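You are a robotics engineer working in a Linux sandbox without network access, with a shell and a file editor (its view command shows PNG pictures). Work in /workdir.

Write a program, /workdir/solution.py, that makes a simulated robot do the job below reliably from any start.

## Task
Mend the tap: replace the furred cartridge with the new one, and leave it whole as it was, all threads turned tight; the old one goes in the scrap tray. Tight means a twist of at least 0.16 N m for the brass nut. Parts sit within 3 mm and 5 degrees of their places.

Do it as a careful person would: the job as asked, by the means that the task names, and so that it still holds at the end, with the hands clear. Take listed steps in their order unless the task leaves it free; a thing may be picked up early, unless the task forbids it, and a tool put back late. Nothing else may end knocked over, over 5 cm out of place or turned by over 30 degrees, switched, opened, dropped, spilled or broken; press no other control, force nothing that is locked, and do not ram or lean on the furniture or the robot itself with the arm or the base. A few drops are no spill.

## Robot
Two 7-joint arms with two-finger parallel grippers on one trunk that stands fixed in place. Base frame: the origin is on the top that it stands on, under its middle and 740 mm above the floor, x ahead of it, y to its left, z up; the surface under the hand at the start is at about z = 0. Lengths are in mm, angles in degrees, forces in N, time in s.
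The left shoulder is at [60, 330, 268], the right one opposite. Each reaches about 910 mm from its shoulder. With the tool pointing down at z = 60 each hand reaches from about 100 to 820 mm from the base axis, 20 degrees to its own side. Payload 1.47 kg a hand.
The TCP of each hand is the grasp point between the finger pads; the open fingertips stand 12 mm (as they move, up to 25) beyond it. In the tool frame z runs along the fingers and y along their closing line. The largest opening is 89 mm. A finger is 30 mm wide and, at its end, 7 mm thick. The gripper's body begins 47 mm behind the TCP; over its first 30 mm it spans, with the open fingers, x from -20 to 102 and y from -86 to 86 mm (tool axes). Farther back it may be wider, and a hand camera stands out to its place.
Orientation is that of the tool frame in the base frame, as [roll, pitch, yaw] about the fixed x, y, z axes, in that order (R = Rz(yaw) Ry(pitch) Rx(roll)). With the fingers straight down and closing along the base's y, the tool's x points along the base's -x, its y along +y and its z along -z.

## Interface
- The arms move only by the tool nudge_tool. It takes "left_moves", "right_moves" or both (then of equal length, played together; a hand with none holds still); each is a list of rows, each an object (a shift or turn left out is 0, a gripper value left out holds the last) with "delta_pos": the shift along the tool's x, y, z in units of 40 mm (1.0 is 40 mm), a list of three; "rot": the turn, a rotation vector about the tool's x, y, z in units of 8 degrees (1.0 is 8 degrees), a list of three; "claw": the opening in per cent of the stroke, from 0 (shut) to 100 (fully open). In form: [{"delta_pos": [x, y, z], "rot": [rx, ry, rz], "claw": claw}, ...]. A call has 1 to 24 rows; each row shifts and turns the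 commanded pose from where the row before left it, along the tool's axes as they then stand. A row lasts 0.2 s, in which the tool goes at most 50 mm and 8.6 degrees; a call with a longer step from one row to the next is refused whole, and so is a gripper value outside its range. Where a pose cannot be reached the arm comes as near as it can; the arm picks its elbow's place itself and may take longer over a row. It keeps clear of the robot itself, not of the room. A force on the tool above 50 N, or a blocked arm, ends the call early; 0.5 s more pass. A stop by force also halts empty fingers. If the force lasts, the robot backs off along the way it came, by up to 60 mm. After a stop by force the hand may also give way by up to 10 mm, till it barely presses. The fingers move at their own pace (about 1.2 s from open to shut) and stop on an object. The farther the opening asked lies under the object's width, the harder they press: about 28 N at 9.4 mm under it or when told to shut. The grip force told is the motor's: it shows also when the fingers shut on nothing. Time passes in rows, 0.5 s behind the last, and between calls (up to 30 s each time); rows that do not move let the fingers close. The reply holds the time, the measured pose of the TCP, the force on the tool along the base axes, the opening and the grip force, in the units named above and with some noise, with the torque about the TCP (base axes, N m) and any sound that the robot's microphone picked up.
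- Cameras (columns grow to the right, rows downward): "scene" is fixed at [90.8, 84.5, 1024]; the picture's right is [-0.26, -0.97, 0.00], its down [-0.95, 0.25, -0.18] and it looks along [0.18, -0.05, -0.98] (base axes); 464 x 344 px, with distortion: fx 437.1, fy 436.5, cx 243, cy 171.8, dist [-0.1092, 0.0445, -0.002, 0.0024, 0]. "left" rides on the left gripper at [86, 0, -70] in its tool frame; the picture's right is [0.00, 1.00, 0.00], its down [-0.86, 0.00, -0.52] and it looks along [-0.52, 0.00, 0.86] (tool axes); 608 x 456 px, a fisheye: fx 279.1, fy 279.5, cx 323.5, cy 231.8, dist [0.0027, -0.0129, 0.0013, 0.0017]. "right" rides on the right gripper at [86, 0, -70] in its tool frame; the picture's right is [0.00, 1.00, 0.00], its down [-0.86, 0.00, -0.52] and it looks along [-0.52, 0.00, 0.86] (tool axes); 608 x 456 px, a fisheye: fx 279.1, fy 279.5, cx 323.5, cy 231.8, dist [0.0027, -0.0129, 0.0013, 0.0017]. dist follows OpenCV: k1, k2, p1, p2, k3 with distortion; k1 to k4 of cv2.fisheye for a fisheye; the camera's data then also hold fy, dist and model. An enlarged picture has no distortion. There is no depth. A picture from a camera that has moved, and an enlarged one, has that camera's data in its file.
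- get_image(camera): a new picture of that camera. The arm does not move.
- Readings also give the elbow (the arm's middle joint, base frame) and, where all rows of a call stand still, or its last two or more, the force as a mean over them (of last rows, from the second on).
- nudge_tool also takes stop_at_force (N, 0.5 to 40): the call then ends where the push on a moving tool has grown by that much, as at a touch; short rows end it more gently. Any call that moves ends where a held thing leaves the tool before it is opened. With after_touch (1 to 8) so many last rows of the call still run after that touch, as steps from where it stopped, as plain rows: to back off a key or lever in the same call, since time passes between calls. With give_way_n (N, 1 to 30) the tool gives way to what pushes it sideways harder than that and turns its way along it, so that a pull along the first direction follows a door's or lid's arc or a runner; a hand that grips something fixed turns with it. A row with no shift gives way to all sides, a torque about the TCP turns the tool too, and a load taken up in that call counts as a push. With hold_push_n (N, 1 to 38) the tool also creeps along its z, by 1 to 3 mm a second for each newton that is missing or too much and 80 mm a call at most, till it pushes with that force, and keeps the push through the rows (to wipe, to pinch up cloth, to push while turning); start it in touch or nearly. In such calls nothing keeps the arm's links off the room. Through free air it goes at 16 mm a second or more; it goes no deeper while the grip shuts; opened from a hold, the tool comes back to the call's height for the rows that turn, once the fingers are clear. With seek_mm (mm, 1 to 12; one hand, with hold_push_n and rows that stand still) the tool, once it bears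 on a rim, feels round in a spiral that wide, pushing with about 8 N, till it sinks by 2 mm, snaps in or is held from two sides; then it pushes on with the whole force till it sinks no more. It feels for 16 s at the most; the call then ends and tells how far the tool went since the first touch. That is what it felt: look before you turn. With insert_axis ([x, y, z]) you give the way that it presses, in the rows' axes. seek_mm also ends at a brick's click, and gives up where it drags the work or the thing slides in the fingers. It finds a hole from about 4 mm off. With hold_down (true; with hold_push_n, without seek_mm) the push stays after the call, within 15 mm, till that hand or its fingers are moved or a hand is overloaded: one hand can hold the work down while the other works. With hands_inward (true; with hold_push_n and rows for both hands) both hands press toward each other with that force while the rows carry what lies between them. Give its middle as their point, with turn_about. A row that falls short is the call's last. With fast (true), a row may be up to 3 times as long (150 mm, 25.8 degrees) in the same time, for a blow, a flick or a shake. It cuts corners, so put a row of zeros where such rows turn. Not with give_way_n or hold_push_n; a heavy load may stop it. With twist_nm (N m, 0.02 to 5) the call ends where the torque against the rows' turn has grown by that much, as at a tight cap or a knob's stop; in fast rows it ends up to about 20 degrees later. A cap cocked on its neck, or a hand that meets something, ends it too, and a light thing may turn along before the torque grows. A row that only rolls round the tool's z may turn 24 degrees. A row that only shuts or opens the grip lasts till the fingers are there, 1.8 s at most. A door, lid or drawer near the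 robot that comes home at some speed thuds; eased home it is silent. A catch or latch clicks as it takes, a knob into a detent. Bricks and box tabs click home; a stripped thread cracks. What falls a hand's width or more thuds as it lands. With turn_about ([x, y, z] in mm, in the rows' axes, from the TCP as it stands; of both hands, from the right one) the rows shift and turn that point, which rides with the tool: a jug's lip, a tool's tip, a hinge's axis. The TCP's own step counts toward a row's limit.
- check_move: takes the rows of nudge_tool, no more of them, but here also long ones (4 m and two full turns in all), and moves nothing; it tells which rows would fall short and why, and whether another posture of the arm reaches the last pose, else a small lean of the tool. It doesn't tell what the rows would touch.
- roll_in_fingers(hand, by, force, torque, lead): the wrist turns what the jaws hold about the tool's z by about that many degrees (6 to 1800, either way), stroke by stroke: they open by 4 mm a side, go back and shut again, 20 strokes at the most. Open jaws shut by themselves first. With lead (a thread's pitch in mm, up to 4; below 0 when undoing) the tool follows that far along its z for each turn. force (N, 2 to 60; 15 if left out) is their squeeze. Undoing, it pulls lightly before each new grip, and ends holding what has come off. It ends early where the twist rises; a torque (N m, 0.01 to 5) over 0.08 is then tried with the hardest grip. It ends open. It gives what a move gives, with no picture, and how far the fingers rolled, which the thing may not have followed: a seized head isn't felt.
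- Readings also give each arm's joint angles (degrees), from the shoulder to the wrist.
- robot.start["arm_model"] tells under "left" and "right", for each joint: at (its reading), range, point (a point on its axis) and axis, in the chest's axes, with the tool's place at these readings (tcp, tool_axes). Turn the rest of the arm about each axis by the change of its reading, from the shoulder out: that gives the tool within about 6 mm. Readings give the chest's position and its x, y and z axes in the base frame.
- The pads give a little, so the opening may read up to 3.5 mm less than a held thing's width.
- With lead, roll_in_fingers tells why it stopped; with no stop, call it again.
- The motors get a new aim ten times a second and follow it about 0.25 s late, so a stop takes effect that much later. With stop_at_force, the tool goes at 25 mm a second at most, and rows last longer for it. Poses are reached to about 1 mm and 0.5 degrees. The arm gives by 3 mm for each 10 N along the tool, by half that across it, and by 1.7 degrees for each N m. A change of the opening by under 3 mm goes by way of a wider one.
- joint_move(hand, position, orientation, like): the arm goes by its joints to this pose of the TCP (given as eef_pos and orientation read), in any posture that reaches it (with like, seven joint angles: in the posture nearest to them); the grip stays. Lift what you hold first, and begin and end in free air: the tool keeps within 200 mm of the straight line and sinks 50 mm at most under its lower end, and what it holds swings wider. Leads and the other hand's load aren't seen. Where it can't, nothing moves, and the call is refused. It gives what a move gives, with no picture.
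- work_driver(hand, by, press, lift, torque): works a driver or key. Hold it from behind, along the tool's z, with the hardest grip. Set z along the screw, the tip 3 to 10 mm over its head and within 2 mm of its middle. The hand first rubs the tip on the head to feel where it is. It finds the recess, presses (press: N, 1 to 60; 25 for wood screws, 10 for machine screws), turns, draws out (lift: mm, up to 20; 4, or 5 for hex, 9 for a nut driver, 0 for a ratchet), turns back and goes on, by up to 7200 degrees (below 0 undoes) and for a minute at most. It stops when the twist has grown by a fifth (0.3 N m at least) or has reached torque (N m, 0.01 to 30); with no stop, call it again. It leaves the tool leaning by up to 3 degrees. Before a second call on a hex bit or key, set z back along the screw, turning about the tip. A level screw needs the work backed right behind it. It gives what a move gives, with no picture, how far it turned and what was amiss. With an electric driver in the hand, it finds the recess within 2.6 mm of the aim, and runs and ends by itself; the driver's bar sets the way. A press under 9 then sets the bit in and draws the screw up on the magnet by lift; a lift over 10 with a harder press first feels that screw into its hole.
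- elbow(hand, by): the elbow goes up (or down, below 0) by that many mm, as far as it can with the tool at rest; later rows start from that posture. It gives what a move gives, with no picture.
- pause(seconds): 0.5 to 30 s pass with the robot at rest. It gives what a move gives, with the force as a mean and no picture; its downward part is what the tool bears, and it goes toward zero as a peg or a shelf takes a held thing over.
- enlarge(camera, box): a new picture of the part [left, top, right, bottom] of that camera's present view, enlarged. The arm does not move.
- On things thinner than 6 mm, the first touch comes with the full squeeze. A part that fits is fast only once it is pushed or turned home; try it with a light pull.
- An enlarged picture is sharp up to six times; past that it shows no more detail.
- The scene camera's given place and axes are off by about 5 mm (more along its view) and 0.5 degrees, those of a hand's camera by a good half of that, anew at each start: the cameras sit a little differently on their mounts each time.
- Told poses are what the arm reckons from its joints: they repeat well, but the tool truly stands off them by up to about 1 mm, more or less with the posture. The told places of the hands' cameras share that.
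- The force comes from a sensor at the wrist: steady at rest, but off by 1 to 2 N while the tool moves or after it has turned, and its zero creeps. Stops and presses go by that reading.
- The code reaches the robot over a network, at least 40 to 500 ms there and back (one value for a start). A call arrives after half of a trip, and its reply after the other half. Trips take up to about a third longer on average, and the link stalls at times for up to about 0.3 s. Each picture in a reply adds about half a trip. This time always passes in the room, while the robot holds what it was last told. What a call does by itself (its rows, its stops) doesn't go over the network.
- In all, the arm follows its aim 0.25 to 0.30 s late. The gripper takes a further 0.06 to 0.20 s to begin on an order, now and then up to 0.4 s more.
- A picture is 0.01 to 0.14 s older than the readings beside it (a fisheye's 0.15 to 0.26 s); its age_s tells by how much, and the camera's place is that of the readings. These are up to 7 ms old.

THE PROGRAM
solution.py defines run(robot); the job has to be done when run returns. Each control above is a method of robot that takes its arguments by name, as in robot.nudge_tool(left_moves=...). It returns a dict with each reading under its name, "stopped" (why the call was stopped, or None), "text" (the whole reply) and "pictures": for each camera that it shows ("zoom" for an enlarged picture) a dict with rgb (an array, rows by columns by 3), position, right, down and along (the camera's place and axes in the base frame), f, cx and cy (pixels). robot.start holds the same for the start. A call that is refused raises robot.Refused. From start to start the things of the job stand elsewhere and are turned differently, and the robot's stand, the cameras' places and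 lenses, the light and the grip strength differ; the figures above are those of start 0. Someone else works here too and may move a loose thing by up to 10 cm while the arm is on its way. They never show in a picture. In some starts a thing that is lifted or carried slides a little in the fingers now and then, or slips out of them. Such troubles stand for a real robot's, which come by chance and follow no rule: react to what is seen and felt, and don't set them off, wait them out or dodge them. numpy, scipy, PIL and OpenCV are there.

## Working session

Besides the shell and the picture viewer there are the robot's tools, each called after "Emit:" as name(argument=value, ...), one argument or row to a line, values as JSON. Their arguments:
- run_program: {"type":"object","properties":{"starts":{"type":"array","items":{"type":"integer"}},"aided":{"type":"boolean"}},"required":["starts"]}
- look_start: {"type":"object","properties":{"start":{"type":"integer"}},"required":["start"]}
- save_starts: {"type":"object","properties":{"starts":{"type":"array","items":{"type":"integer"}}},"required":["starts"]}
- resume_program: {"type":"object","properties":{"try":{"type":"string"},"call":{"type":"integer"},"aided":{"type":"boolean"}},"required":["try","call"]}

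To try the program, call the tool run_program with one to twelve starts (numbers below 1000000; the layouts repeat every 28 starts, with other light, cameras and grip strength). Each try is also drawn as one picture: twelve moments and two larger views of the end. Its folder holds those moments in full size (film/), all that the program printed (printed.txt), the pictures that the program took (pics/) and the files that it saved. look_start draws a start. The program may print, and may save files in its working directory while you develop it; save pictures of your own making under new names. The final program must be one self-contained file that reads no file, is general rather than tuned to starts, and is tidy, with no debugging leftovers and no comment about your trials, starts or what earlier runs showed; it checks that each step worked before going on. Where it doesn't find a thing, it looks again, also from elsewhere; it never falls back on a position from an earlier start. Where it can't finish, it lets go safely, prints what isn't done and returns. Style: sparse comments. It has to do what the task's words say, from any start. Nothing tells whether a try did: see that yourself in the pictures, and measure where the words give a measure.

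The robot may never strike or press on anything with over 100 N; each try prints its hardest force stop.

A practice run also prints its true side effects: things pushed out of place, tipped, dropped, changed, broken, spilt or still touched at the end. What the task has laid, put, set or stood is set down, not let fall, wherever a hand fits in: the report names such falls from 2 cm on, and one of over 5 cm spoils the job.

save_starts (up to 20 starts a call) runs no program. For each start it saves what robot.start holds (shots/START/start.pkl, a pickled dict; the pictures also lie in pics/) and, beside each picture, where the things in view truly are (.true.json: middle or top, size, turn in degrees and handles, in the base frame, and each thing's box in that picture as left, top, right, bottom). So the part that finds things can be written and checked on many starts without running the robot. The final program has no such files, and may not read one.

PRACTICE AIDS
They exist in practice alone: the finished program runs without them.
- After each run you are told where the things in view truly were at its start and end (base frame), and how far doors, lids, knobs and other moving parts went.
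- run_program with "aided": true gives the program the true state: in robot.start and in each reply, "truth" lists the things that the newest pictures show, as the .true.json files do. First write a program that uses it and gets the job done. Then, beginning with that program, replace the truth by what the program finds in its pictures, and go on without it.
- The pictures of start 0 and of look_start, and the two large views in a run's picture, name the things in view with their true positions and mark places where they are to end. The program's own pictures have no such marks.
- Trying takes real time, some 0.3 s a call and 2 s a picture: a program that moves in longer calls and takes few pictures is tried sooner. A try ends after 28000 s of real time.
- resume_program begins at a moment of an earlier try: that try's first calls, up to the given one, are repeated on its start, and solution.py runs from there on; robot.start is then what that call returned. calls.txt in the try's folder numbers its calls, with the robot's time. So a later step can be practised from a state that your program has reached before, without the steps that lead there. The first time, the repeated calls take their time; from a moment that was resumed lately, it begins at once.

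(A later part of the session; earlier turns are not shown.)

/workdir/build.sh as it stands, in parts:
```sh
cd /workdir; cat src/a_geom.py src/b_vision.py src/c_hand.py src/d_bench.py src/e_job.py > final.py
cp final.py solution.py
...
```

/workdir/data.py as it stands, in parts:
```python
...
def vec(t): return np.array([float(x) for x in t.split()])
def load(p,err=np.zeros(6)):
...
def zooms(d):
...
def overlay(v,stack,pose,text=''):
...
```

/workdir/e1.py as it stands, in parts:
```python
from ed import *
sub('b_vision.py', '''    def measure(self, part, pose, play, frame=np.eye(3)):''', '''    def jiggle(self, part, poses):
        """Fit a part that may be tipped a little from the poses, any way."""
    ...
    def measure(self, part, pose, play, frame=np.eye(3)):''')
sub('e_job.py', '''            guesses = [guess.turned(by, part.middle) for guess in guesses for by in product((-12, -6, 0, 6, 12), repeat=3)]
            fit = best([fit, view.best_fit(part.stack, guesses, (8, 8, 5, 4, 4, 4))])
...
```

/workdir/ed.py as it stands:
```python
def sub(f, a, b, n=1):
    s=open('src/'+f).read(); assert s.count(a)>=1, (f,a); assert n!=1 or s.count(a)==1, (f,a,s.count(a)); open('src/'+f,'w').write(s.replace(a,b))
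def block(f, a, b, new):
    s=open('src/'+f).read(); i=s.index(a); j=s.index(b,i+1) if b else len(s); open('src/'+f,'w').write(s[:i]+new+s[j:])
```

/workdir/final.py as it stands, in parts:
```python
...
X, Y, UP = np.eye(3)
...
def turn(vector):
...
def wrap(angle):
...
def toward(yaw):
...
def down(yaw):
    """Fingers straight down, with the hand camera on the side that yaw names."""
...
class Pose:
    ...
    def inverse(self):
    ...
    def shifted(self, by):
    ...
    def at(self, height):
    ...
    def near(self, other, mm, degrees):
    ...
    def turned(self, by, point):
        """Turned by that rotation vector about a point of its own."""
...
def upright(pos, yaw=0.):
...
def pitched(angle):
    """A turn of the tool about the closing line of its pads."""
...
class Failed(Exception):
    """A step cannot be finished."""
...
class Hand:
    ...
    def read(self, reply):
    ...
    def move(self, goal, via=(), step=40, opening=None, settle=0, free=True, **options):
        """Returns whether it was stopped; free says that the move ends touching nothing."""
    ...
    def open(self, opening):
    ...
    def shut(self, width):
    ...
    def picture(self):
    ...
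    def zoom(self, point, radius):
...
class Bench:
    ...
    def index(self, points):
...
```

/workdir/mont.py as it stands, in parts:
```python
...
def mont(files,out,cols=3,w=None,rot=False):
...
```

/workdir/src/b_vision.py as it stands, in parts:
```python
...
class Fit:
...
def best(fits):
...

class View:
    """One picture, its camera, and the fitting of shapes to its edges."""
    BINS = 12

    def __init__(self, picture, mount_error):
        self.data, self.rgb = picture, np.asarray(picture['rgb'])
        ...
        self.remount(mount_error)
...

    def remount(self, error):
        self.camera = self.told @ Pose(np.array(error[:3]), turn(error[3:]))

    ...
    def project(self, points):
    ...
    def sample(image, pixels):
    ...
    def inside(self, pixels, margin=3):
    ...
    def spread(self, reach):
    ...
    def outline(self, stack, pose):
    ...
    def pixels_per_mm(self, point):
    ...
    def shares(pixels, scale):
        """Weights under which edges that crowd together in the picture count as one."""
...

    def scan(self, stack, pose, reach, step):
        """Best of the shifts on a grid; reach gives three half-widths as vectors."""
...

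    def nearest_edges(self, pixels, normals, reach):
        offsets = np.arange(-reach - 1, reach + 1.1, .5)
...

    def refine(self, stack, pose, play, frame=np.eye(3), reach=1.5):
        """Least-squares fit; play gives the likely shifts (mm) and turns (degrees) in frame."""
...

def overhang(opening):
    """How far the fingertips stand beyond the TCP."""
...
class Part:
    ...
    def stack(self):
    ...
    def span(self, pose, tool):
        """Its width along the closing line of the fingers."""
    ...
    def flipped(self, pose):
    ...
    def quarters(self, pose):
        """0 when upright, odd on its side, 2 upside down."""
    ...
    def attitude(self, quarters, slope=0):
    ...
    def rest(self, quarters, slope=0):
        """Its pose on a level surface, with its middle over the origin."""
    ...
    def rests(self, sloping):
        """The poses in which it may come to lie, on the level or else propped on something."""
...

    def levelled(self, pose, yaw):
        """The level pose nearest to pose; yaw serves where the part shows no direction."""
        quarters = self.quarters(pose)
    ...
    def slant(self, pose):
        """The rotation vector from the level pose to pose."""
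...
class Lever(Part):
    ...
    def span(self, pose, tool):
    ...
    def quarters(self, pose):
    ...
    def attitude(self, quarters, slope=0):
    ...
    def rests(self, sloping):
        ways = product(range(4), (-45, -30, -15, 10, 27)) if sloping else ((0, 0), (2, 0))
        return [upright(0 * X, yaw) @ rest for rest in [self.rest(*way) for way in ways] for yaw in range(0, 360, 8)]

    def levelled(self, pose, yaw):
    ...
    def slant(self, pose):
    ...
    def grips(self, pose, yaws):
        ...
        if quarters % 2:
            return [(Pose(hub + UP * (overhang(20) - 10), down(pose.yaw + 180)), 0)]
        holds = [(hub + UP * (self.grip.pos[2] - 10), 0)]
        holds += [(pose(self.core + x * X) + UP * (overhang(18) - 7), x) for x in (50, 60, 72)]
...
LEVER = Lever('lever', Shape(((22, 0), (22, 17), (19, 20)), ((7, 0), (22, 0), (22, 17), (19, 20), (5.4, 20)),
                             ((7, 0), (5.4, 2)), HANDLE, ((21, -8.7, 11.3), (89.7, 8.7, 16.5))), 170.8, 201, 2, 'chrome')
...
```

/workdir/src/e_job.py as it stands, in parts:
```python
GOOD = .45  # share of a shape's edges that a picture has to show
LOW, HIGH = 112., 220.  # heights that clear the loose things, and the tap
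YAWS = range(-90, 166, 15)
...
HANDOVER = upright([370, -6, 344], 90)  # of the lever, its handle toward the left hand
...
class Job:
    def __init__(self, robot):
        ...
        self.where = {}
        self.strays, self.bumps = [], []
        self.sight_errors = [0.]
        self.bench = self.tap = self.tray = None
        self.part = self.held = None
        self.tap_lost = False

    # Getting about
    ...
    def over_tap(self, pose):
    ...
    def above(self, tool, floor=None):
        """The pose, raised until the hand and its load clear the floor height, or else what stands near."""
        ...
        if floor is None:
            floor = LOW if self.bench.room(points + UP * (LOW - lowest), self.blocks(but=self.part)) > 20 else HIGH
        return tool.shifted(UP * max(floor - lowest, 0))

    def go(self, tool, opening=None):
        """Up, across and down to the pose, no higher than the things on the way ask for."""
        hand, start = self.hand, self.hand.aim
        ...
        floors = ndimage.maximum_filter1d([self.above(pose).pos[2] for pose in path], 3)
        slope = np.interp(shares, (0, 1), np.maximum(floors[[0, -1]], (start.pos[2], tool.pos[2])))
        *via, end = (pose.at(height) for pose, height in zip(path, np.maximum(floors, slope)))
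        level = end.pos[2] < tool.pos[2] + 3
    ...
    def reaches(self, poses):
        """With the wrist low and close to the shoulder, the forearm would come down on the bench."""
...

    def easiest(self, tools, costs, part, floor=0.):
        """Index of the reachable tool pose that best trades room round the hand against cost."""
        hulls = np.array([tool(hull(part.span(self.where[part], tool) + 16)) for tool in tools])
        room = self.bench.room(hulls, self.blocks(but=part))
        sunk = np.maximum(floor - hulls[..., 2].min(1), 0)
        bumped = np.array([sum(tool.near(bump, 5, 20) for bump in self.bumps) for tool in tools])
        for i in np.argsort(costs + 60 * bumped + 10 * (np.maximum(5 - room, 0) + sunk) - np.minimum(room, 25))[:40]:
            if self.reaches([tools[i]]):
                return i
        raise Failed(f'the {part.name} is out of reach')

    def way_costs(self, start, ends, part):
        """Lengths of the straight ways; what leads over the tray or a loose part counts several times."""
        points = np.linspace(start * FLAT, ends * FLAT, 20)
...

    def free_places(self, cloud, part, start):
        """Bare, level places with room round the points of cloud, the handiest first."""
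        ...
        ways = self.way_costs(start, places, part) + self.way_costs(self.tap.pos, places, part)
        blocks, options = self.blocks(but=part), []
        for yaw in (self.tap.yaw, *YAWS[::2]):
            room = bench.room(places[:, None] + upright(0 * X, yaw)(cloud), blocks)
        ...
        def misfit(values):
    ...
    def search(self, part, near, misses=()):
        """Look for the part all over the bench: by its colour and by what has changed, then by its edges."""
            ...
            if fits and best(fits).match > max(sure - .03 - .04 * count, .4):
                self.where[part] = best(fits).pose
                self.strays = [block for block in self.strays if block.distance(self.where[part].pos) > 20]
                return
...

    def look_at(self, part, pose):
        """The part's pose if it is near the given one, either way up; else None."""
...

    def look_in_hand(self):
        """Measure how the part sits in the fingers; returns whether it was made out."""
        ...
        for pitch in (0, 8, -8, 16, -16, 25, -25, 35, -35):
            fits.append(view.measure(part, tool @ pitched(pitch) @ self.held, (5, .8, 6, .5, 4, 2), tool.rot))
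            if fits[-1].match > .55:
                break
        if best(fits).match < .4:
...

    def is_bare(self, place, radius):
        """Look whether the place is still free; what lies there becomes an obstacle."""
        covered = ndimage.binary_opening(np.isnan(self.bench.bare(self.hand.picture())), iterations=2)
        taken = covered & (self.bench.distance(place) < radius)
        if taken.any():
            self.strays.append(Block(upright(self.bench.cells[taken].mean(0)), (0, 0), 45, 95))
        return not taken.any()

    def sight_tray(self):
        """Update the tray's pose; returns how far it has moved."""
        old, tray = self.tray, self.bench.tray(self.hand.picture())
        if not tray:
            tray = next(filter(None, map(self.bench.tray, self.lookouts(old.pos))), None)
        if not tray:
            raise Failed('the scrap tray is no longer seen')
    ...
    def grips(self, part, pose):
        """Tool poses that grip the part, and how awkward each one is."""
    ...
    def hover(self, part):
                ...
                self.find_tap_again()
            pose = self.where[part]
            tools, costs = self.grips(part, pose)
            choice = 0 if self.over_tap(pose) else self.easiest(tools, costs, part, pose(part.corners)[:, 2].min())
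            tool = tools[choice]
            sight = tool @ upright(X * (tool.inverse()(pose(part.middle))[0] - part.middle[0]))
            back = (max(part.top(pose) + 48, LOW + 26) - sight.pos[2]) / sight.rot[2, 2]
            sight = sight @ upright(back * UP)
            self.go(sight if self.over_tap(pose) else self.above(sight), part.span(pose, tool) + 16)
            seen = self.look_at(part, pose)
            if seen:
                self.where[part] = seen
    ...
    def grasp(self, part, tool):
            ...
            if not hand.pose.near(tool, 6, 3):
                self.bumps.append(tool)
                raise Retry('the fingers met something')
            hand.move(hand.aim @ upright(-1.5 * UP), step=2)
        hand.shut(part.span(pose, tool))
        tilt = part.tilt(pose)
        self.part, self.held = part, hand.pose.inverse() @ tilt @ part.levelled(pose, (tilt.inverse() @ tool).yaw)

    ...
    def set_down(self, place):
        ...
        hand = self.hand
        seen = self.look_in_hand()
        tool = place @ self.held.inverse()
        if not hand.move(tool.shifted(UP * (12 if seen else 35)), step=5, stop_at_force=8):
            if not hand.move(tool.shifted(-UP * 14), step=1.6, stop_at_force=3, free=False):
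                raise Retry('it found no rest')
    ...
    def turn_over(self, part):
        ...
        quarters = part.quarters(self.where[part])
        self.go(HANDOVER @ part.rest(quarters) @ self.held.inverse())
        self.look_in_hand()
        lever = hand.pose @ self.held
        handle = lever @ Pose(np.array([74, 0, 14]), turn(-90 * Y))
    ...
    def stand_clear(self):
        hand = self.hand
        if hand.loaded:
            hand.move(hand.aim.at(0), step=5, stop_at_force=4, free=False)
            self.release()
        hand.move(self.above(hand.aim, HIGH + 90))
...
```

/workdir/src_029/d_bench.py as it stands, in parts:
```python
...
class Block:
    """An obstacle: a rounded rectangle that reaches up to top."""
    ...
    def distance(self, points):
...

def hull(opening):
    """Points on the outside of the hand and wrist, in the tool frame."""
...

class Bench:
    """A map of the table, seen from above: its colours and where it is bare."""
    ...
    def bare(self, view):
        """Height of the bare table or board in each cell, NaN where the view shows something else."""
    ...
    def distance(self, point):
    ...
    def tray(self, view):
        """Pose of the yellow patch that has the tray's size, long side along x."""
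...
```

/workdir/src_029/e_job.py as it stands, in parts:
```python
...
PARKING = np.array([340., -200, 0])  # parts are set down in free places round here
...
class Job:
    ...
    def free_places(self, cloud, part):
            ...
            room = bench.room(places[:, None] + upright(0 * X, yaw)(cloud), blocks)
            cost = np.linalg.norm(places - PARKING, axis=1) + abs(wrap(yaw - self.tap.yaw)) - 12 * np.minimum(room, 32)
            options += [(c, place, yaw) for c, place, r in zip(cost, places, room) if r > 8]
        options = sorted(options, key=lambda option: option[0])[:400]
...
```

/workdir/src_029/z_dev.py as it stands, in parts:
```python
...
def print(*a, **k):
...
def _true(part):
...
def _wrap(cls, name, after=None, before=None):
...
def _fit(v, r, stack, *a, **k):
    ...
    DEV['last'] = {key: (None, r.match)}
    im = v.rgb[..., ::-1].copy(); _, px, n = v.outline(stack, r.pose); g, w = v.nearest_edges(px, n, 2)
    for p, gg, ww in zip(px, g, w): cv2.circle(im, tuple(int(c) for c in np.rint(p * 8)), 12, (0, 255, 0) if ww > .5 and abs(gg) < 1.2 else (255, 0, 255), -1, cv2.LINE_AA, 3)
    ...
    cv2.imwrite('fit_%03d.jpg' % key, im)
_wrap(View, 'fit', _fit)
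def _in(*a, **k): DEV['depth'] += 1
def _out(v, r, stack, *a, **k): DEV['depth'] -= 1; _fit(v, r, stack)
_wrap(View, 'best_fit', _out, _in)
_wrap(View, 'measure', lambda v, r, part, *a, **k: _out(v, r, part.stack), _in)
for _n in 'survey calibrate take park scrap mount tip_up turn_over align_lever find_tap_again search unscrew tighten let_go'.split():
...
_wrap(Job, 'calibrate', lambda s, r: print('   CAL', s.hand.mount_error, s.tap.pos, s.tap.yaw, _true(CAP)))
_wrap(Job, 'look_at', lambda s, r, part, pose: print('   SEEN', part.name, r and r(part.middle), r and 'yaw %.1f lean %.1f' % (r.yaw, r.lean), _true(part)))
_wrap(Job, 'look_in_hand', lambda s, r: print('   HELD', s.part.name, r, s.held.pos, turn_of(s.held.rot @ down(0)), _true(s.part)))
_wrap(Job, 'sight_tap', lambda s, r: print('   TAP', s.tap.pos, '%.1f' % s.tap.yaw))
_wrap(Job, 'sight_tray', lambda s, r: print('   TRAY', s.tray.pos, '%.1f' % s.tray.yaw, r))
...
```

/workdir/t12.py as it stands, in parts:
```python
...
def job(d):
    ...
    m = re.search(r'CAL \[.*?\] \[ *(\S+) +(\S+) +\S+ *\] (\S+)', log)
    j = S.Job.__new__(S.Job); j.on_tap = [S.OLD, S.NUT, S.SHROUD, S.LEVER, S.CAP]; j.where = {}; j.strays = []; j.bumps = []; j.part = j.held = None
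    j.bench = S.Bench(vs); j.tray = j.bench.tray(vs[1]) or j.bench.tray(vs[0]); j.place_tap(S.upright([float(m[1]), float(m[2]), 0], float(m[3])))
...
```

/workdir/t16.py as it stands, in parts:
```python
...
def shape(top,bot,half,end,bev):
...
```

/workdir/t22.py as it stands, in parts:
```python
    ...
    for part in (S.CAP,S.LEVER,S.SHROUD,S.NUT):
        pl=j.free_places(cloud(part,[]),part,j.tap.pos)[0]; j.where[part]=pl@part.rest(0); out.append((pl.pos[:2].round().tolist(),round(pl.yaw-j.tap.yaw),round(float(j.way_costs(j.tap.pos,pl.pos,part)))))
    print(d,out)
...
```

```bash
cd /workdir && cp src_029/e_job.py src/e_job.py && cp src_029/b_vision.py src/b_vision.py && python3 e1.py && cat > e3.py <<'EOF'
from ed import *
V='b_vision.py'; E='e_job.py'
block(V, 'class View:', '    def remount(', '''class Sight:
    """The fitting of shapes to the edges in one picture, or in several at once."""

    def __init__(self, views):
        self.views = views
        self.slack = 1 if len(views) == 1 else 2

    def scan(self, stack, pose, reach, step):
        """Best of the shifts on a grid; reach gives three half-widths as vectors."""
        steps = [np.linspace(-1, 1, 2 * int(np.ceil(np.linalg.norm(r) / step)) + 1) for r in reach]
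        shifts = np.stack(np.meshgrid(*steps), -1).reshape(-1, 3) @ np.array(reach)
        scores = np.mean([view.shift_scores(stack, pose, shifts, step) for view in self.views], 0)
        return Fit(pose.shifted(shifts[scores.argmax()]), float(scores.max()))

    def score(self, stack, pose):
        return Fit(pose, float(np.mean([view.match(stack, pose, self.slack) for view in self.views])))

    def refine(self, stack, pose, play, frame=np.eye(3), reach=1.5):
        """Least-squares fit; play gives the likely shifts (mm) and turns (degrees) in frame."""
        play, total = np.array(play, float), np.zeros(6)
        pivot = UP * (stack[-1][1] + stack[-1][0].height / 2)
        scale = self.views[0].pixels_per_mm(pose(pivot))

        def moved(pose, by):
            rot = turn(frame @ by[3:]) @ pose.rot
            return Pose(pose(pivot) + frame @ by[:3] - rot @ pivot, rot)

        for window in self.slack * np.geomspace(max(reach * scale, 2.5), 2, 6):
            nudged = [moved(pose, .01 * e) for e in np.eye(6)]
            gaps, worth, slopes = map(np.concatenate, zip(*(view.misfit(stack, pose, nudged, window) for view in self.views)))
            slopes, step = slopes * 100 * play, np.zeros(6)
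            for _ in range(5):
                weights = worth / (1 + ((gaps - slopes @ step) / (.3 * window)) ** 2) ** 2 / (.5 * window) ** 2
                step = np.linalg.solve(slopes.T @ (slopes * weights[:, None]) + np.eye(6), slopes.T @ (gaps * weights) - total)
            total += step
            pose = moved(pose, step * play)
        return self.score(stack, pose)

    def fit(self, stack, pose, play, frame=np.eye(3)):
        """Scan twice the play round pose, then refine."""
        reach = 2 * np.array(play[:3], float)
        step = max(reach.max() / 10, .7)
        while True:
            pose = self.scan(stack, pose, (frame * reach).T, step).pose
            if step < 1:
                return self.refine(stack, pose, play, frame)
            reach, step = np.minimum(reach, 2.5 * step), max(step / 2, .7)

    def best_fit(self, stack, guesses, play):
        """Scan round every guess, in depth only with several pictures, and fit from the most promising."""
        reach, step = 2 * np.diag([*play[:2], play[2] * (len(self.views) > 1)]), self.slack * max(play[0] / 4, 1.5)
        scans = sorted((self.scan(stack, pose, reach, step) for pose in guesses), key=lambda fit: -fit.match)
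        close = np.minimum(play, [3, 3, 4, 5, 5, 5])
        return best(self.fit(stack, scan.pose, close) for scan in scans[:3 * self.slack + len(scans) // 150])

    def jiggle(self, part, poses, shift=8):
        """Fit a part that may be tipped a little from the poses, any way."""
        tipped = [pose.turned(by, part.middle) for pose in poses for by in product((-12, -6, 0, 6, 12), repeat=3)]
        return self.best_fit(part.stack, tipped, (shift, shift, 5, 4, 4, 4))

    def measure(self, part, pose, play, frame=np.eye(3)):
        """Fit a part; one with a handle is also swung about its axis."""
        fit = self.fit(part.stack, pose, play, frame)
        if part.shape.lines:
            yaws = np.r_[-12:12:.5, 12:348:3] if fit.match < .45 else np.r_[-6:6:.4]
            fit = best(self.score(part.stack, fit.pose @ upright(0 * X, yaw)) for yaw in yaws)
            fit = self.refine(part.stack, fit.pose, np.minimum(play, 2), frame, reach=1)
        return fit


class View(Sight):
    """One picture and its camera."""
    BINS = 12

    def __init__(self, picture, mount_error):
        super().__init__([self])
        self.data, self.rgb = picture, np.asarray(picture['rgb'])
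        self.told = Pose(np.array(picture['position'], float),
                         np.array([picture['right'], picture['down'], picture['along']], float).T)
        self.remount(mount_error)
        self.focal = np.array([picture['f'], picture.get('fy') or picture['f']])
        self.centre = np.array([picture['cx'], picture['cy']])
        self.fisheye = picture.get('model') == 'fisheye'
        self.spread_maps = {}

''')
s=open('src/'+V).read()
i=s.rindex('    def scan(self, stack, pose, reach, step):'); j=s.index('    def nearest_edges(')
s=s[:i]+'''    def shift_scores(self, stack, pose, shifts, step):
        points, pixels, normals = self.outline(stack, pose)
        scale = self.pixels_per_mm(pose(points.mean(0)))
        keep = np.searchsorted(np.cumsum(self.shares(pixels, scale)), (np.arange(120) + .5) / 120)
        bins = np.rint(np.arctan2(normals[keep, 1], normals[keep, 0]) * self.BINS / np.pi).astype(int) % self.BINS
        points = pose(points[keep])
        maps = self.spread(int(np.clip(round(.45 * step * scale), 0, 10)))
        scores = []
        for chunk in np.array_split(shifts, len(shifts) // 4000 + 1):
            pixels = np.rint(self.project(points + chunk[:, None])).astype(int) + 1
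            u, v = np.clip(pixels[..., 0], 0, maps.shape[2] - 1), np.clip(pixels[..., 1], 0, maps.shape[1] - 1)
            scores.append(maps[bins, v, u].mean(1))
        return np.concatenate(scores)

'''+s[j:]
i=s.rindex('    def refine(self, stack, pose, play'); j=s.index('def overhang(')
s=s[:i]+'''    def misfit(self, stack, pose, nudged, window):
        """Gaps from the outline to the nearest edges, their worth, and how the outline moves to each nudged pose."""
        points, pixels, normals = self.outline(stack, pose)
        moves = np.array([((self.project(other(points)) - pixels) * normals).sum(1) for other in nudged]).T
        return *self.nearest_edges(pixels, normals, window), moves

    def match(self, stack, pose, slack):
        points, pixels, normals = self.outline(stack, pose)
        gaps, worth = self.nearest_edges(pixels, normals, 2 * slack)
        scale = self.pixels_per_mm(pose(points.mean(0)))
        return self.shares(pixels, scale) @ (worth * np.exp(-(gaps / slack / max(1., .2 * scale)) ** 2))


'''+s[j:]
open('src/'+V,'w').write(s)
sub(V, '''    def levelled(self, pose, yaw):
        """The level pose''', '''    def lookalikes(self, pose):
        """The turns in which it may lie, if one picture shows it in that pose."""
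        return [rest.rot for rest in self.rests(False) + self.rests(True)]

    def levelled(self, pose, yaw):
        """The level pose''')
sub(V, '''        ways = product(range(4), (-45, -30, -15, 10, 27)) if sloping else ((0, 0), (2, 0))
        return [upright(0 * X, yaw) @ rest for rest in [self.rest(*way) for way in ways] for yaw in range(0, 360, 8)]
''', '''        ways = [*product(range(4), (-45, -30, -15, 10, 27)), *product((.4, 1.6, 2.4, 3.6), [0])] if sloping else ((0, 0), (2, 0))
        return [upright(0 * X, yaw) @ rest for rest in [self.rest(*way) for way in ways] for yaw in range(0, 360, 8)]

    def lookalikes(self, pose):
        ways = product((-6, 0, 6), np.arange(0, 4, .25), range(-50, 35, 10))
        return [turn(UP * (pose.yaw + yaw)) @ self.attitude(quarters, slope) for yaw, quarters, slope in ways]
''')
EOF
python3 e3.py && sh build.sh && cat > t23.py <<'EOF'
from data import *
from mont import mont
import time
ims=[]
def ex(part,views,pose):
    s=S.Sight(views); m=pose(part.middle)
    g=[S.Pose(m-r@part.middle,r) for r in part.lookalikes(pose)]
    f=s.best_fit(part.stack,g,(6,6,9,5,5,5))
    f2=S.best([f,s.jiggle(part,[f.pose,part.flipped(f.pose)],3)])
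    return f,f2
for run,ns,p,yaw,true in (('030_start115',(73,77),(304,18,20),174,'305,18,30 tilt 8'),('030_start115',(54,57),(306,14,16),176,'305,16,30 tilt 8'),('030_start113',(67,71),(299,-12,25),77,'299,-11,29 tilt 23'),
     ('030_start114',(195,203),(285,-213,37),78,'286,-213,25 tilt 90'),('030_start119',(188,191),(287,-96,27),-69,'288,-94,41 tilt 153'),('030_start118',(111,115),(270,-172,19),88,'269,-169,29 tilt 90'),
     ('030_start112',(258,273),(372,-23,25),72,'372,-23,25')):
    d='runs/'+run; z=zooms(d); err=vec(re.search(r'CAL \[(.*?)\]',open(d+'/log.txt').read())[1])
    views=[load(z[n],err) for n in ns]; t=time.time()
    pose=S.upright(p,yaw)@S.upright(-S.LEVER.middle)
    f,f2=ex(S.LEVER,views,pose); q=f2.pose
    print(run,'%.2f %.2f'%(f.match,f2.match),q(S.LEVER.middle).round(1),'lean %.0f'%q.lean,'slope %.0f'%np.degrees(np.arcsin(q.rot[2,0])),'| true',true,'%.0fs'%(time.time()-t), 'flip %.2f'%S.Sight(views).measure(S.LEVER,S.LEVER.flipped(q),(3,3,3,4,4,4)).match)
    ims+=[cv2.resize(overlay(v,S.LEVER.stack,q,run[-3:]+' %.2f'%f2.match),(450,450)) for v in views]
mont(ims,'v/a.png',4)
EOF
python3 t23.py
```

```text
1464 solution.py
030_start115 0.75 0.76 [304.7  18.4  29.3] lean 8 slope 8 | true 305,18,30 tilt 8 16s flip 0.68
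030_start115 0.68 0.68 [303.7  16.3  32.6] lean 10 slope 10 | true 305,16,30 tilt 8 18s flip 0.54
030_start113 0.74 0.74 [299.2 -11.   29.2] lean 23 slope -22 | true 299,-11,29 tilt 23 18s flip 0.69
030_start114 0.79 0.79 [ 285.1 -213.8   23. ] lean 90 slope -13 | true 286,-213,25 tilt 90 18s flip 0.51
030_start119 0.68 0.68 [286.7 -95.   38.6] lean 153 slope 27 | true 288,-94,41 tilt 153 15s flip 0.52
030_start118 0.54 0.56 [ 268.1 -166.7   43.1] lean 90 slope -21 | true 269,-169,29 tilt 90 16s flip 0.50
030_start112 0.37 0.37 [371.9 -23.5  24.2] lean 59 slope -11 | true 372,-23,25 12s flip 0.19
```

View /workdir/v/a.png

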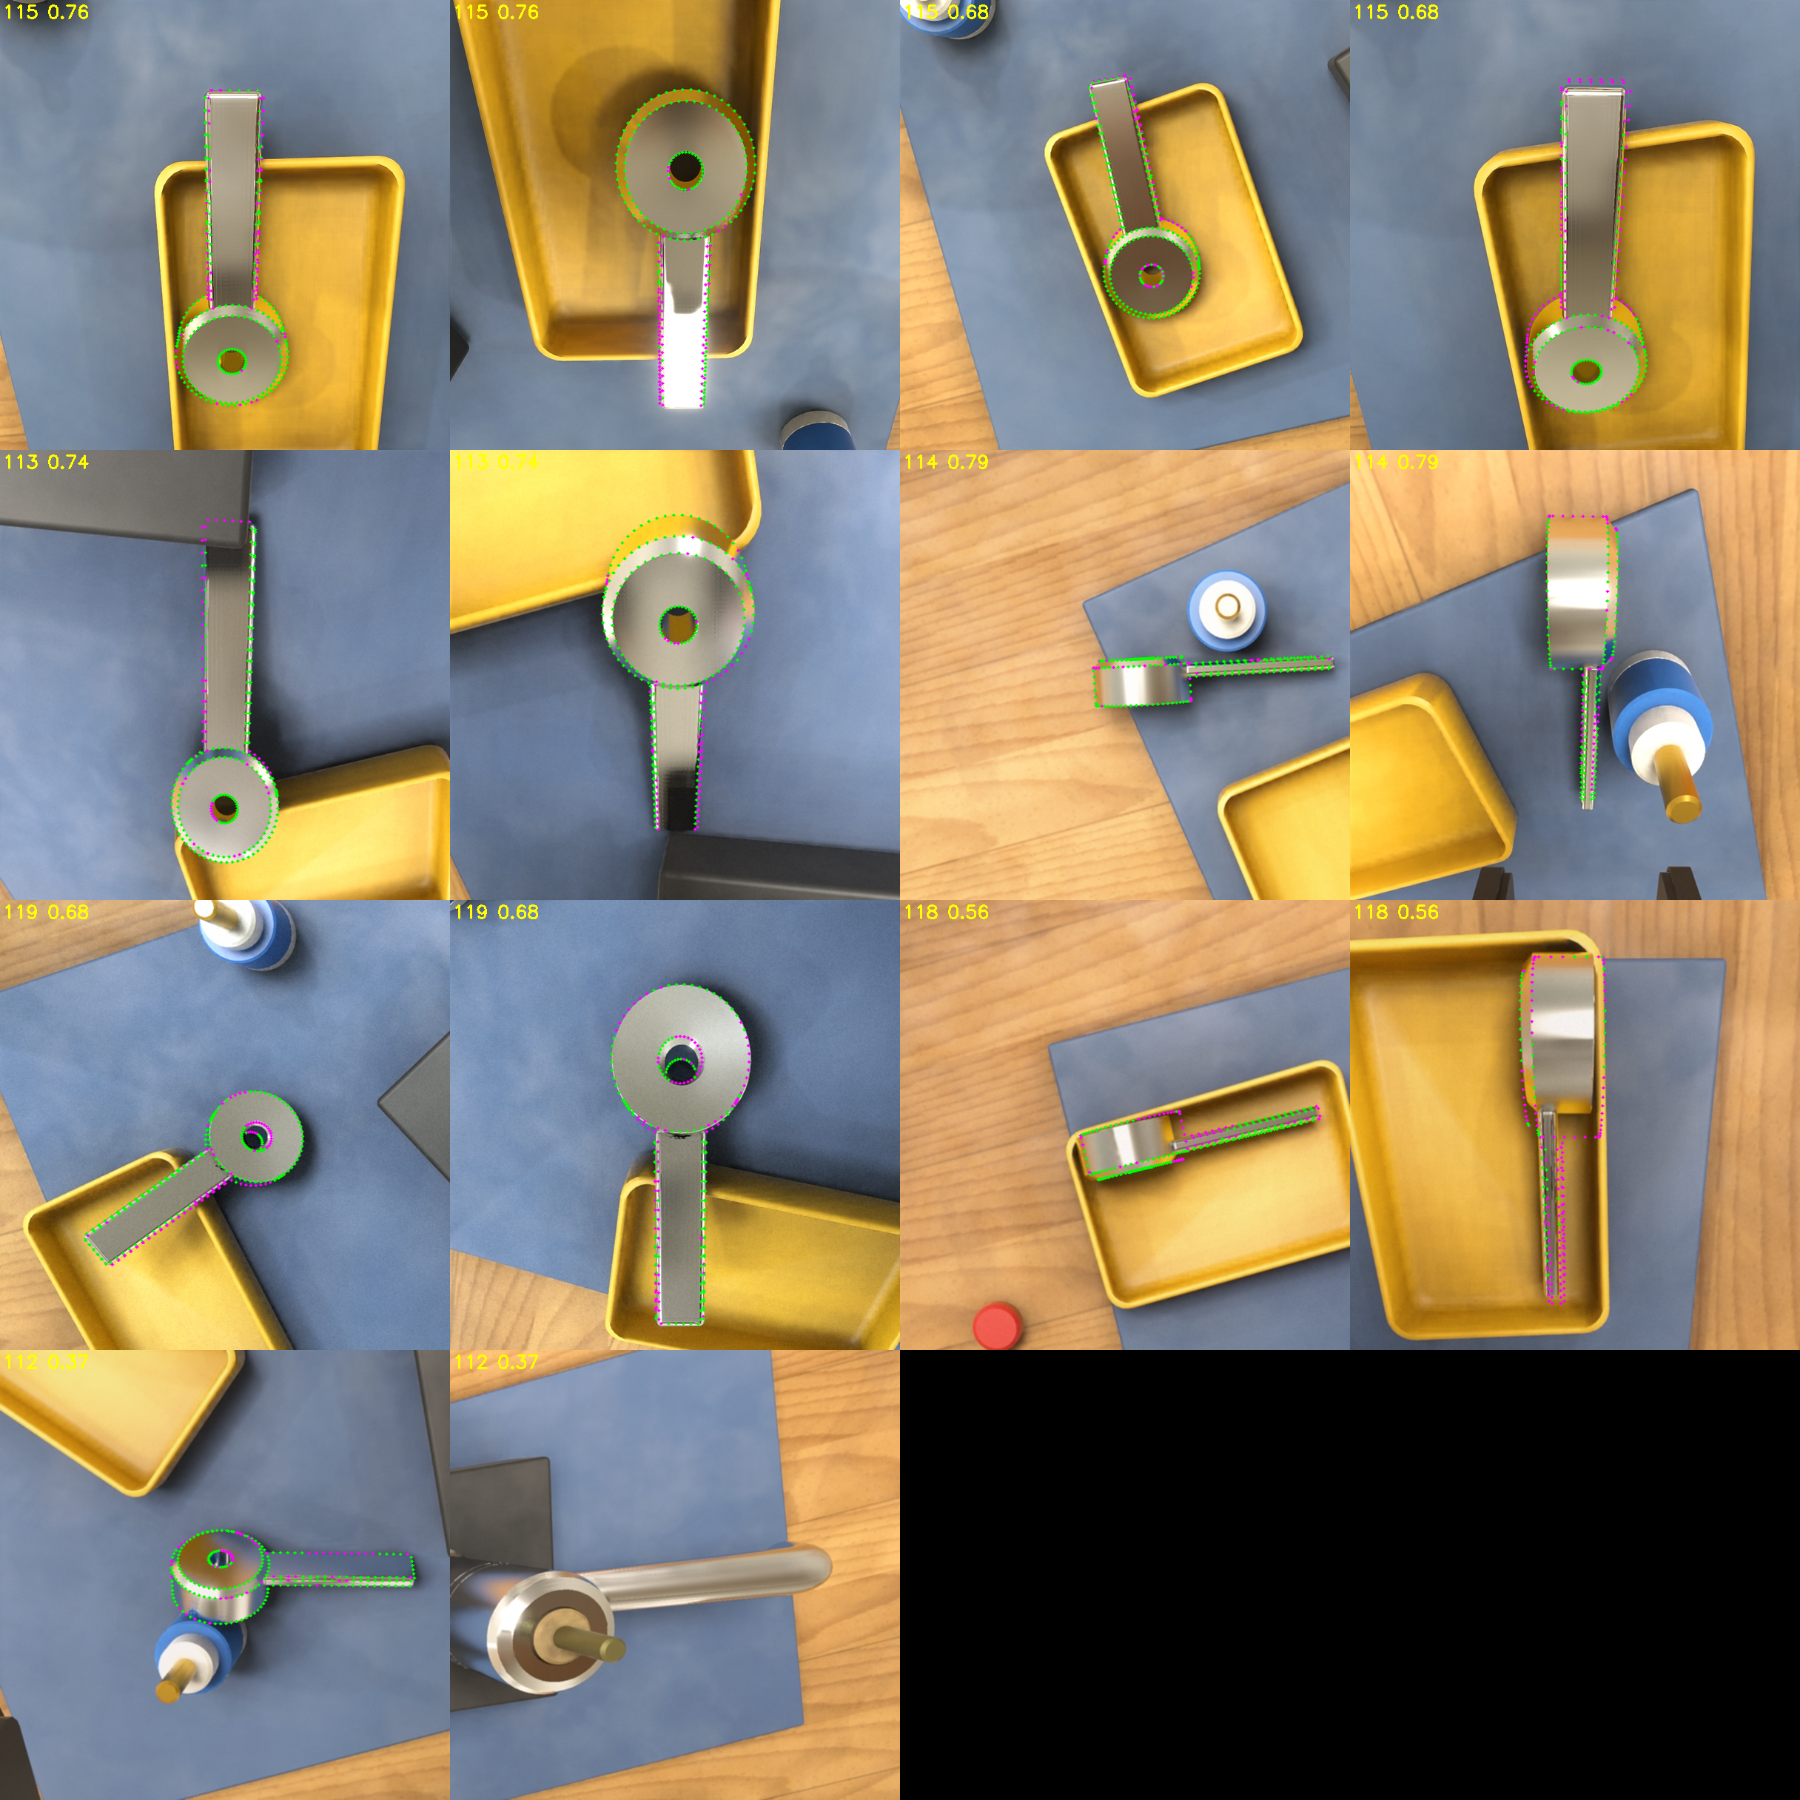

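```bash
cd /workdir && cat > e4.py <<'EOF'
from ed import *
V='b_vision.py'; E='e_job.py'; B='d_bench.py'
sub(E, '''LOW, HIGH = 112., 220.  # heights that clear the loose things, and the tap''',
 '''SKIM, LOW, HIGH = 48., 112., 220.  # heights that clear the tray, the loose things, and the tap''')
sub(E, '''        self.part = self.held = None
        self.tap_lost = False
''', '''        self.part = self.held = self.doubtful = None
        self.tap_lost = False
''')
sub(E, 'self.strays, self.bumps = [], []', 'self.strays, self.tried = [], []')
sub(E, '''            floor = LOW if self.bench.room(points + UP * (LOW - lowest), self.blocks(but=self.part)) > 20 else HIGH
''', '''            floors = np.array([SKIM if self.part else LOW, LOW])
            room = self.bench.room(points + UP * (floors[:, None, None] - lowest), self.blocks(but=self.part))
            floor = min(floors[room > 20], default=HIGH)
''')
sub(E, '''        """Up, across and down to the pose, no higher than the things on the way ask for."""''',
 '''        """Up, across and down to the pose; a load is carried no higher than the things on the way ask for."""''')
sub(E, '''        slope = np.interp(shares, (0, 1), np.maximum(floors[[0, -1]], (start.pos[2], tool.pos[2])))
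''', '''        slope = 0 if self.part else np.interp(shares, (0, 1), np.maximum(floors[[0, -1]], (start.pos[2], tool.pos[2])))
''')
block(E, '    def easiest(', '    def free_places(', '''    def easiest(self, tools, costs, part, floor=0.):
        """Index of the reachable tool pose that best trades room round the hand against cost."""
        spans = [part.span(self.where[part], tool) for tool in tools]
        hulls = np.array([tool(np.vstack([hull(span), hull(span + 16)])) for tool, span in zip(tools, spans)])
        room = self.bench.room(hulls, self.blocks(but=part))
        sunk = np.maximum(floor - hulls[..., 2].min(1), 0)
        failed = np.array([sum(40 * tool.near(other, 8, 20) + 40 * pinch_alike(tool, other) for other in self.tried) for tool in tools])
        for i in np.argsort(costs + failed + 10 * (np.maximum(5 - room, 0) + sunk) - np.minimum(room, 25))[:40]:
            if self.reaches([tools[i]]):
                return i
        raise Failed(f'the {part.name} is out of reach')

''')
sub(E, '''        blocks, options = self.blocks(but=part), []
''', '''        ways = np.linspace(self.tap.pos, places, 20)
        over_tray = (Block(self.tray, (62, 40), 25, 0).distance(ways) < part.shape.radius).sum(0)
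        blocks, options = self.blocks(but=part), []
''')
sub(E, '''            cost = np.linalg.norm(places - PARKING, axis=1) + abs(wrap(yaw - self.tap.yaw)) - 12 * np.minimum(room, 32)
''', '''            cost = np.linalg.norm(places - PARKING, axis=1) + 25 * over_tray + abs(wrap(yaw - self.tap.yaw)) - 12 * np.minimum(room, 32)
''')
sub(B, '''class Bench:''', '''def pinch_alike(tool, other):
    return np.linalg.norm(tool(15 * UP) - other(15 * UP)) < 16 and abs(tool.rot[:, 1] @ other.rot[:, 1]) > .9


class Bench:''')
sub(E, '''                self.where[part] = best(fits).pose
                self.strays''', '''                self.where[part], self.doubtful = best(fits).pose, part if part.squat else None
                self.strays''')
block(E, '    def look_at(', '    def look_in_hand(', '''    def examine(self, part):
        """Settle how the part lies by viewing it from both sides; returns the pictures that show it."""
        pose, views = self.where[part], []
        middle = pose(part.middle)
        for yaw in (pose.yaw + 90, pose.yaw - 90):
            tool = self.above(Pose(middle + UP * 140, down(yaw)))
            if self.reaches([tool]):
                self.go(tool)
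                views.append(self.hand.zoom(middle, part.extent + 30))
        if len(views) < 2:
            return []
        sight = Sight(views)
        fit = sight.best_fit(part.stack, [Pose(middle - rot @ part.middle, rot) for rot in part.lookalikes(pose)], (6, 6, 9, 5, 5, 5))
        fit = best([fit, sight.jiggle(part, [fit.pose, part.flipped(fit.pose)], 3)])
        if fit.match < GOOD:
            return []
        self.where[part], self.doubtful = fit.pose, None
        return views

    def look_at(self, part, pose, views=()):
        """The part's pose if it is near the given one, either way up; else None."""
        sight = Sight([self.hand.zoom(pose(part.middle), part.extent + 16), *views])
        fits = []
        for guess in (pose, pose.at(part.entry - 4) if self.over_tap(pose) else part.flipped(pose)):
            fits.append(best(sight.measure(part, guess, (5, 5, depth, 1.5, 1.5, 4)) for depth in (.8, 3)))
        if not self.over_tap(pose):
            fits[1] = Fit(fits[1].pose, fits[1].match - .05)
            if best(fits).match < .55:
                fits.append(sight.jiggle(part, [pose]))
        return best(fits).pose if best(fits).match > GOOD else None

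''')
sub(E, '''            fits.append(view.measure(part, tool @ pitched(pitch) @ self.held, (5, .8, 6, .5, 4, 2), tool.rot))
            if fits[-1].match > .55:
''', '''            fit = view.measure(part, tool @ pitched(pitch) @ self.held, (5, .8, 6, .5, 4, 2), tool.rot)
            fits.append(Fit(fit.pose, fit.match - abs(pitch) / 400))
            if fit.match > .55:
''')
block(E, '    def is_bare(', '    def sight_tray(', '''    def is_bare(self, place, radius):
        """Look whether the place is still free; what lies there becomes an obstacle."""
        bench, hand, view = self.bench, self.hand, self.hand.picture()
        hidden = np.zeros(view.rgb.shape[:2])
        for points in (self.held(self.part.corners), hull(hand.width + 10)[:HULL_FINGERS]):
            cv2.fillConvexPoly(hidden, cv2.convexHull(view.project(hand.pose(points)).astype(np.int32)), 1)
        pixels = view.project(bench.cells)
        shown = view.inside(pixels, 60) & (view.sample(ndimage.maximum_filter(hidden, 25), pixels) == 0)
        taken = ndimage.binary_opening(np.isnan(bench.bare(view)) & shown, iterations=2) & (bench.distance(place) < radius)
        if taken.any():
            self.strays.append(Block(upright(bench.cells[taken].mean(0)), (0, 0), 45, 95))
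        return not taken.any()

''')
sub(E, '''        for points in (self.held(self.part.corners), hull(hand.width + 10)[:HULL_FINGERS]):
''', '''        for points in (self.held(self.part.corners), fingers(hand.width + 10)):
''')
block(B, 'def hull(', 'def pinch_alike', '''def fingers(opening):
    half = opening / 2
    tips = [(x, s * y, overhang(opening)) for x in range(-15, 16, 6) for y in (half, half + 5, half + 10) for s in (-1, 1)]
    return np.array(tips + [(x, s * y, z) for x in (-20, 20) for y, z in ((half + 40, -15), (86, -47)) for s in (-1, 1)])


def hull(opening):
    """Points on the outside of the hand and wrist, in the tool frame."""
    body = [(x, y, -47) for x in (-25, 20, 65, 105) for y in (-45, 0, 45)]
    wrist = [55 * toward(a) - UP * z for z in (120, 190, 260) for a in range(0, 360, 60)]
    return np.vstack([fingers(opening), body, wrist])


''')
sub(E, '''            pose = self.where[part]
            tools, costs = self.grips(part, pose)
''', '''            pose, views = self.where[part], ()
            if not self.over_tap(pose) and (part is self.doubtful or part.quarters(pose) or part.slopes(pose)):
                views, pose = self.examine(part), self.where[part]
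            tools, costs = self.grips(part, pose)
''')
sub(E, '''            tool = tools[choice]
            sight = tool @''', '''            tool = tools[choice]
            self.tried.append(tool)
            sight = tool @''')
sub(E, '            seen = self.look_at(part, pose)\n            if seen:', '            seen = self.look_at(part, pose, views)\n            if seen:')
sub(E, '''                self.bumps.append(tool)
''', '')
sub(E, '''        hand.shut(part.span(pose, tool))
''', '''        hand.shut(part.span(pose, tool))
        self.tried.clear()
''')
sub(V, '''            return [(Pose(hub + UP * (overhang(20) - 10), down(pose.yaw + 180)), 0)]
''', '''            return [(Pose(hub + UP * (overhang(20) + z), down(pose.yaw + 180)), cost) for z, cost in ((-10, 0), (12, 30))]
''')
sub(E, '''        self.go(HANDOVER @ part.rest(quarters) @ self.held.inverse())
        self.look_in_hand()
''', '''        self.look_in_hand()
        self.go(HANDOVER @ part.rest(quarters) @ self.held.inverse())
        self.look_in_hand()
''')
sub(E, '''        if hand.loaded:
            hand.move(hand.aim.at(0)''', '''        if hand.loaded:
            self.go(self.above(Pose(PARKING, hand.aim.rot)))
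            hand.move(hand.aim.at(0)''')
sub('z_dev.py', "_wrap(View, 'fit', _fit)", "_wrap(Sight, 'fit', _fit)")
sub('z_dev.py', "_wrap(View, 'best_fit'", "_wrap(Sight, 'best_fit'")
sub('z_dev.py', "_wrap(View, 'measure'", "_wrap(Sight, 'measure'")
sub('z_dev.py', "    im = v.rgb[..., ::-1].copy();", "    v = v.views[0]; im = v.rgb[..., ::-1].copy();")
sub('z_dev.py', "lambda s, r, part, pose: print('   SEEN'", "lambda s, r, part, pose, *a: print('   SEEN'")
sub('z_dev.py', "_wrap(Job, 'sight_tap'", "_wrap(Job, 'examine', lambda s, r, part: print('   EXAMINED', part.name, len(r), s.where[part](part.middle), 'lean %.1f' % s.where[part].lean, part.slant(s.where[part]), _true(part), 'tray', s.tray.pos, '%.1f' % s.tray.yaw, _true(replace(part, name='scrap tray'))))\n_wrap(Job, 'sight_tap'")
EOF
python3 e4.py && sh build.sh && sed -i 's/j.bumps = \[\]/j.tried = []; j.doubtful = None/' t12.py && sed -i 's/,part,j.tap.pos)\[0\]/,part)[0]/; s/,round(float(j.way_costs(j.tap.pos,pl.pos,part))))/)/' t22.py && python3 t22.py
```

```text
1509 solution.py
runs/030_start112 [([396.0, -228.0], 0), ([444.0, -312.0], 0), ([540.0, -240.0], 0), ([288.0, -36.0], 36)]
runs/030_start113 [([336.0, -216.0], 0), ([384.0, -300.0], 0), ([552.0, -204.0], 0), ([204.0, -84.0], -76)]
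runs/030_start114 [([240.0, -120.0], 3), ([336.0, -360.0], 0), ([144.0, -96.0], -27), ([240.0, -60.0], 0)]
runs/030_start115 [([336.0, -204.0], 0), ([384.0, -300.0], 0), ([408.0, -180.0], 0), ([252.0, -192.0], 11)]
runs/030_start116 [([252.0, -180.0], -49), ([384.0, -264.0], 0), ([264.0, -84.0], -109), ([300.0, -312.0], 0)]
runs/030_start117 [([336.0, -228.0], 0), ([396.0, -300.0], -5), ([264.0, -204.0], 0), ([180.0, -120.0], 25)]
runs/030_start118 [([396.0, -288.0], 0), ([492.0, -300.0], -2), ([156.0, -108.0], 0), ([252.0, -36.0], 0)]
runs/030_start119 [([372.0, -240.0], 0), ([300.0, -300.0], 0), ([420.0, -300.0], 0), ([552.0, -276.0], 3)]
runs/030_start120 [([336.0, -204.0], 0), ([432.0, -204.0], 0), ([336.0, -288.0], 0), ([360.0, -96.0], -32)]
runs/030_start121 [([216.0, -96.0], -56), ([336.0, -288.0], 0), ([432.0, -348.0], 0), ([216.0, -24.0], 4)]
runs/030_start122 [([180.0, -108.0], 0), ([336.0, -204.0], 0), ([156.0, -24.0], -55), ([408.0, -300.0], 0)]
runs/030_start123 [([216.0, -132.0], 0), ([396.0, -336.0], 0), ([324.0, -96.0], 0), ([300.0, -360.0], 0)]
runs/021_start68 [([252.0, -168.0], -28), ([300.0, -324.0], 0), ([156.0, 84.0], 0), ([324.0, -192.0], 32)]
runs/021_start69 [([372.0, -264.0], 0), ([456.0, -312.0], 0), ([552.0, -288.0], 0), ([456.0, -432.0], 0)]
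```

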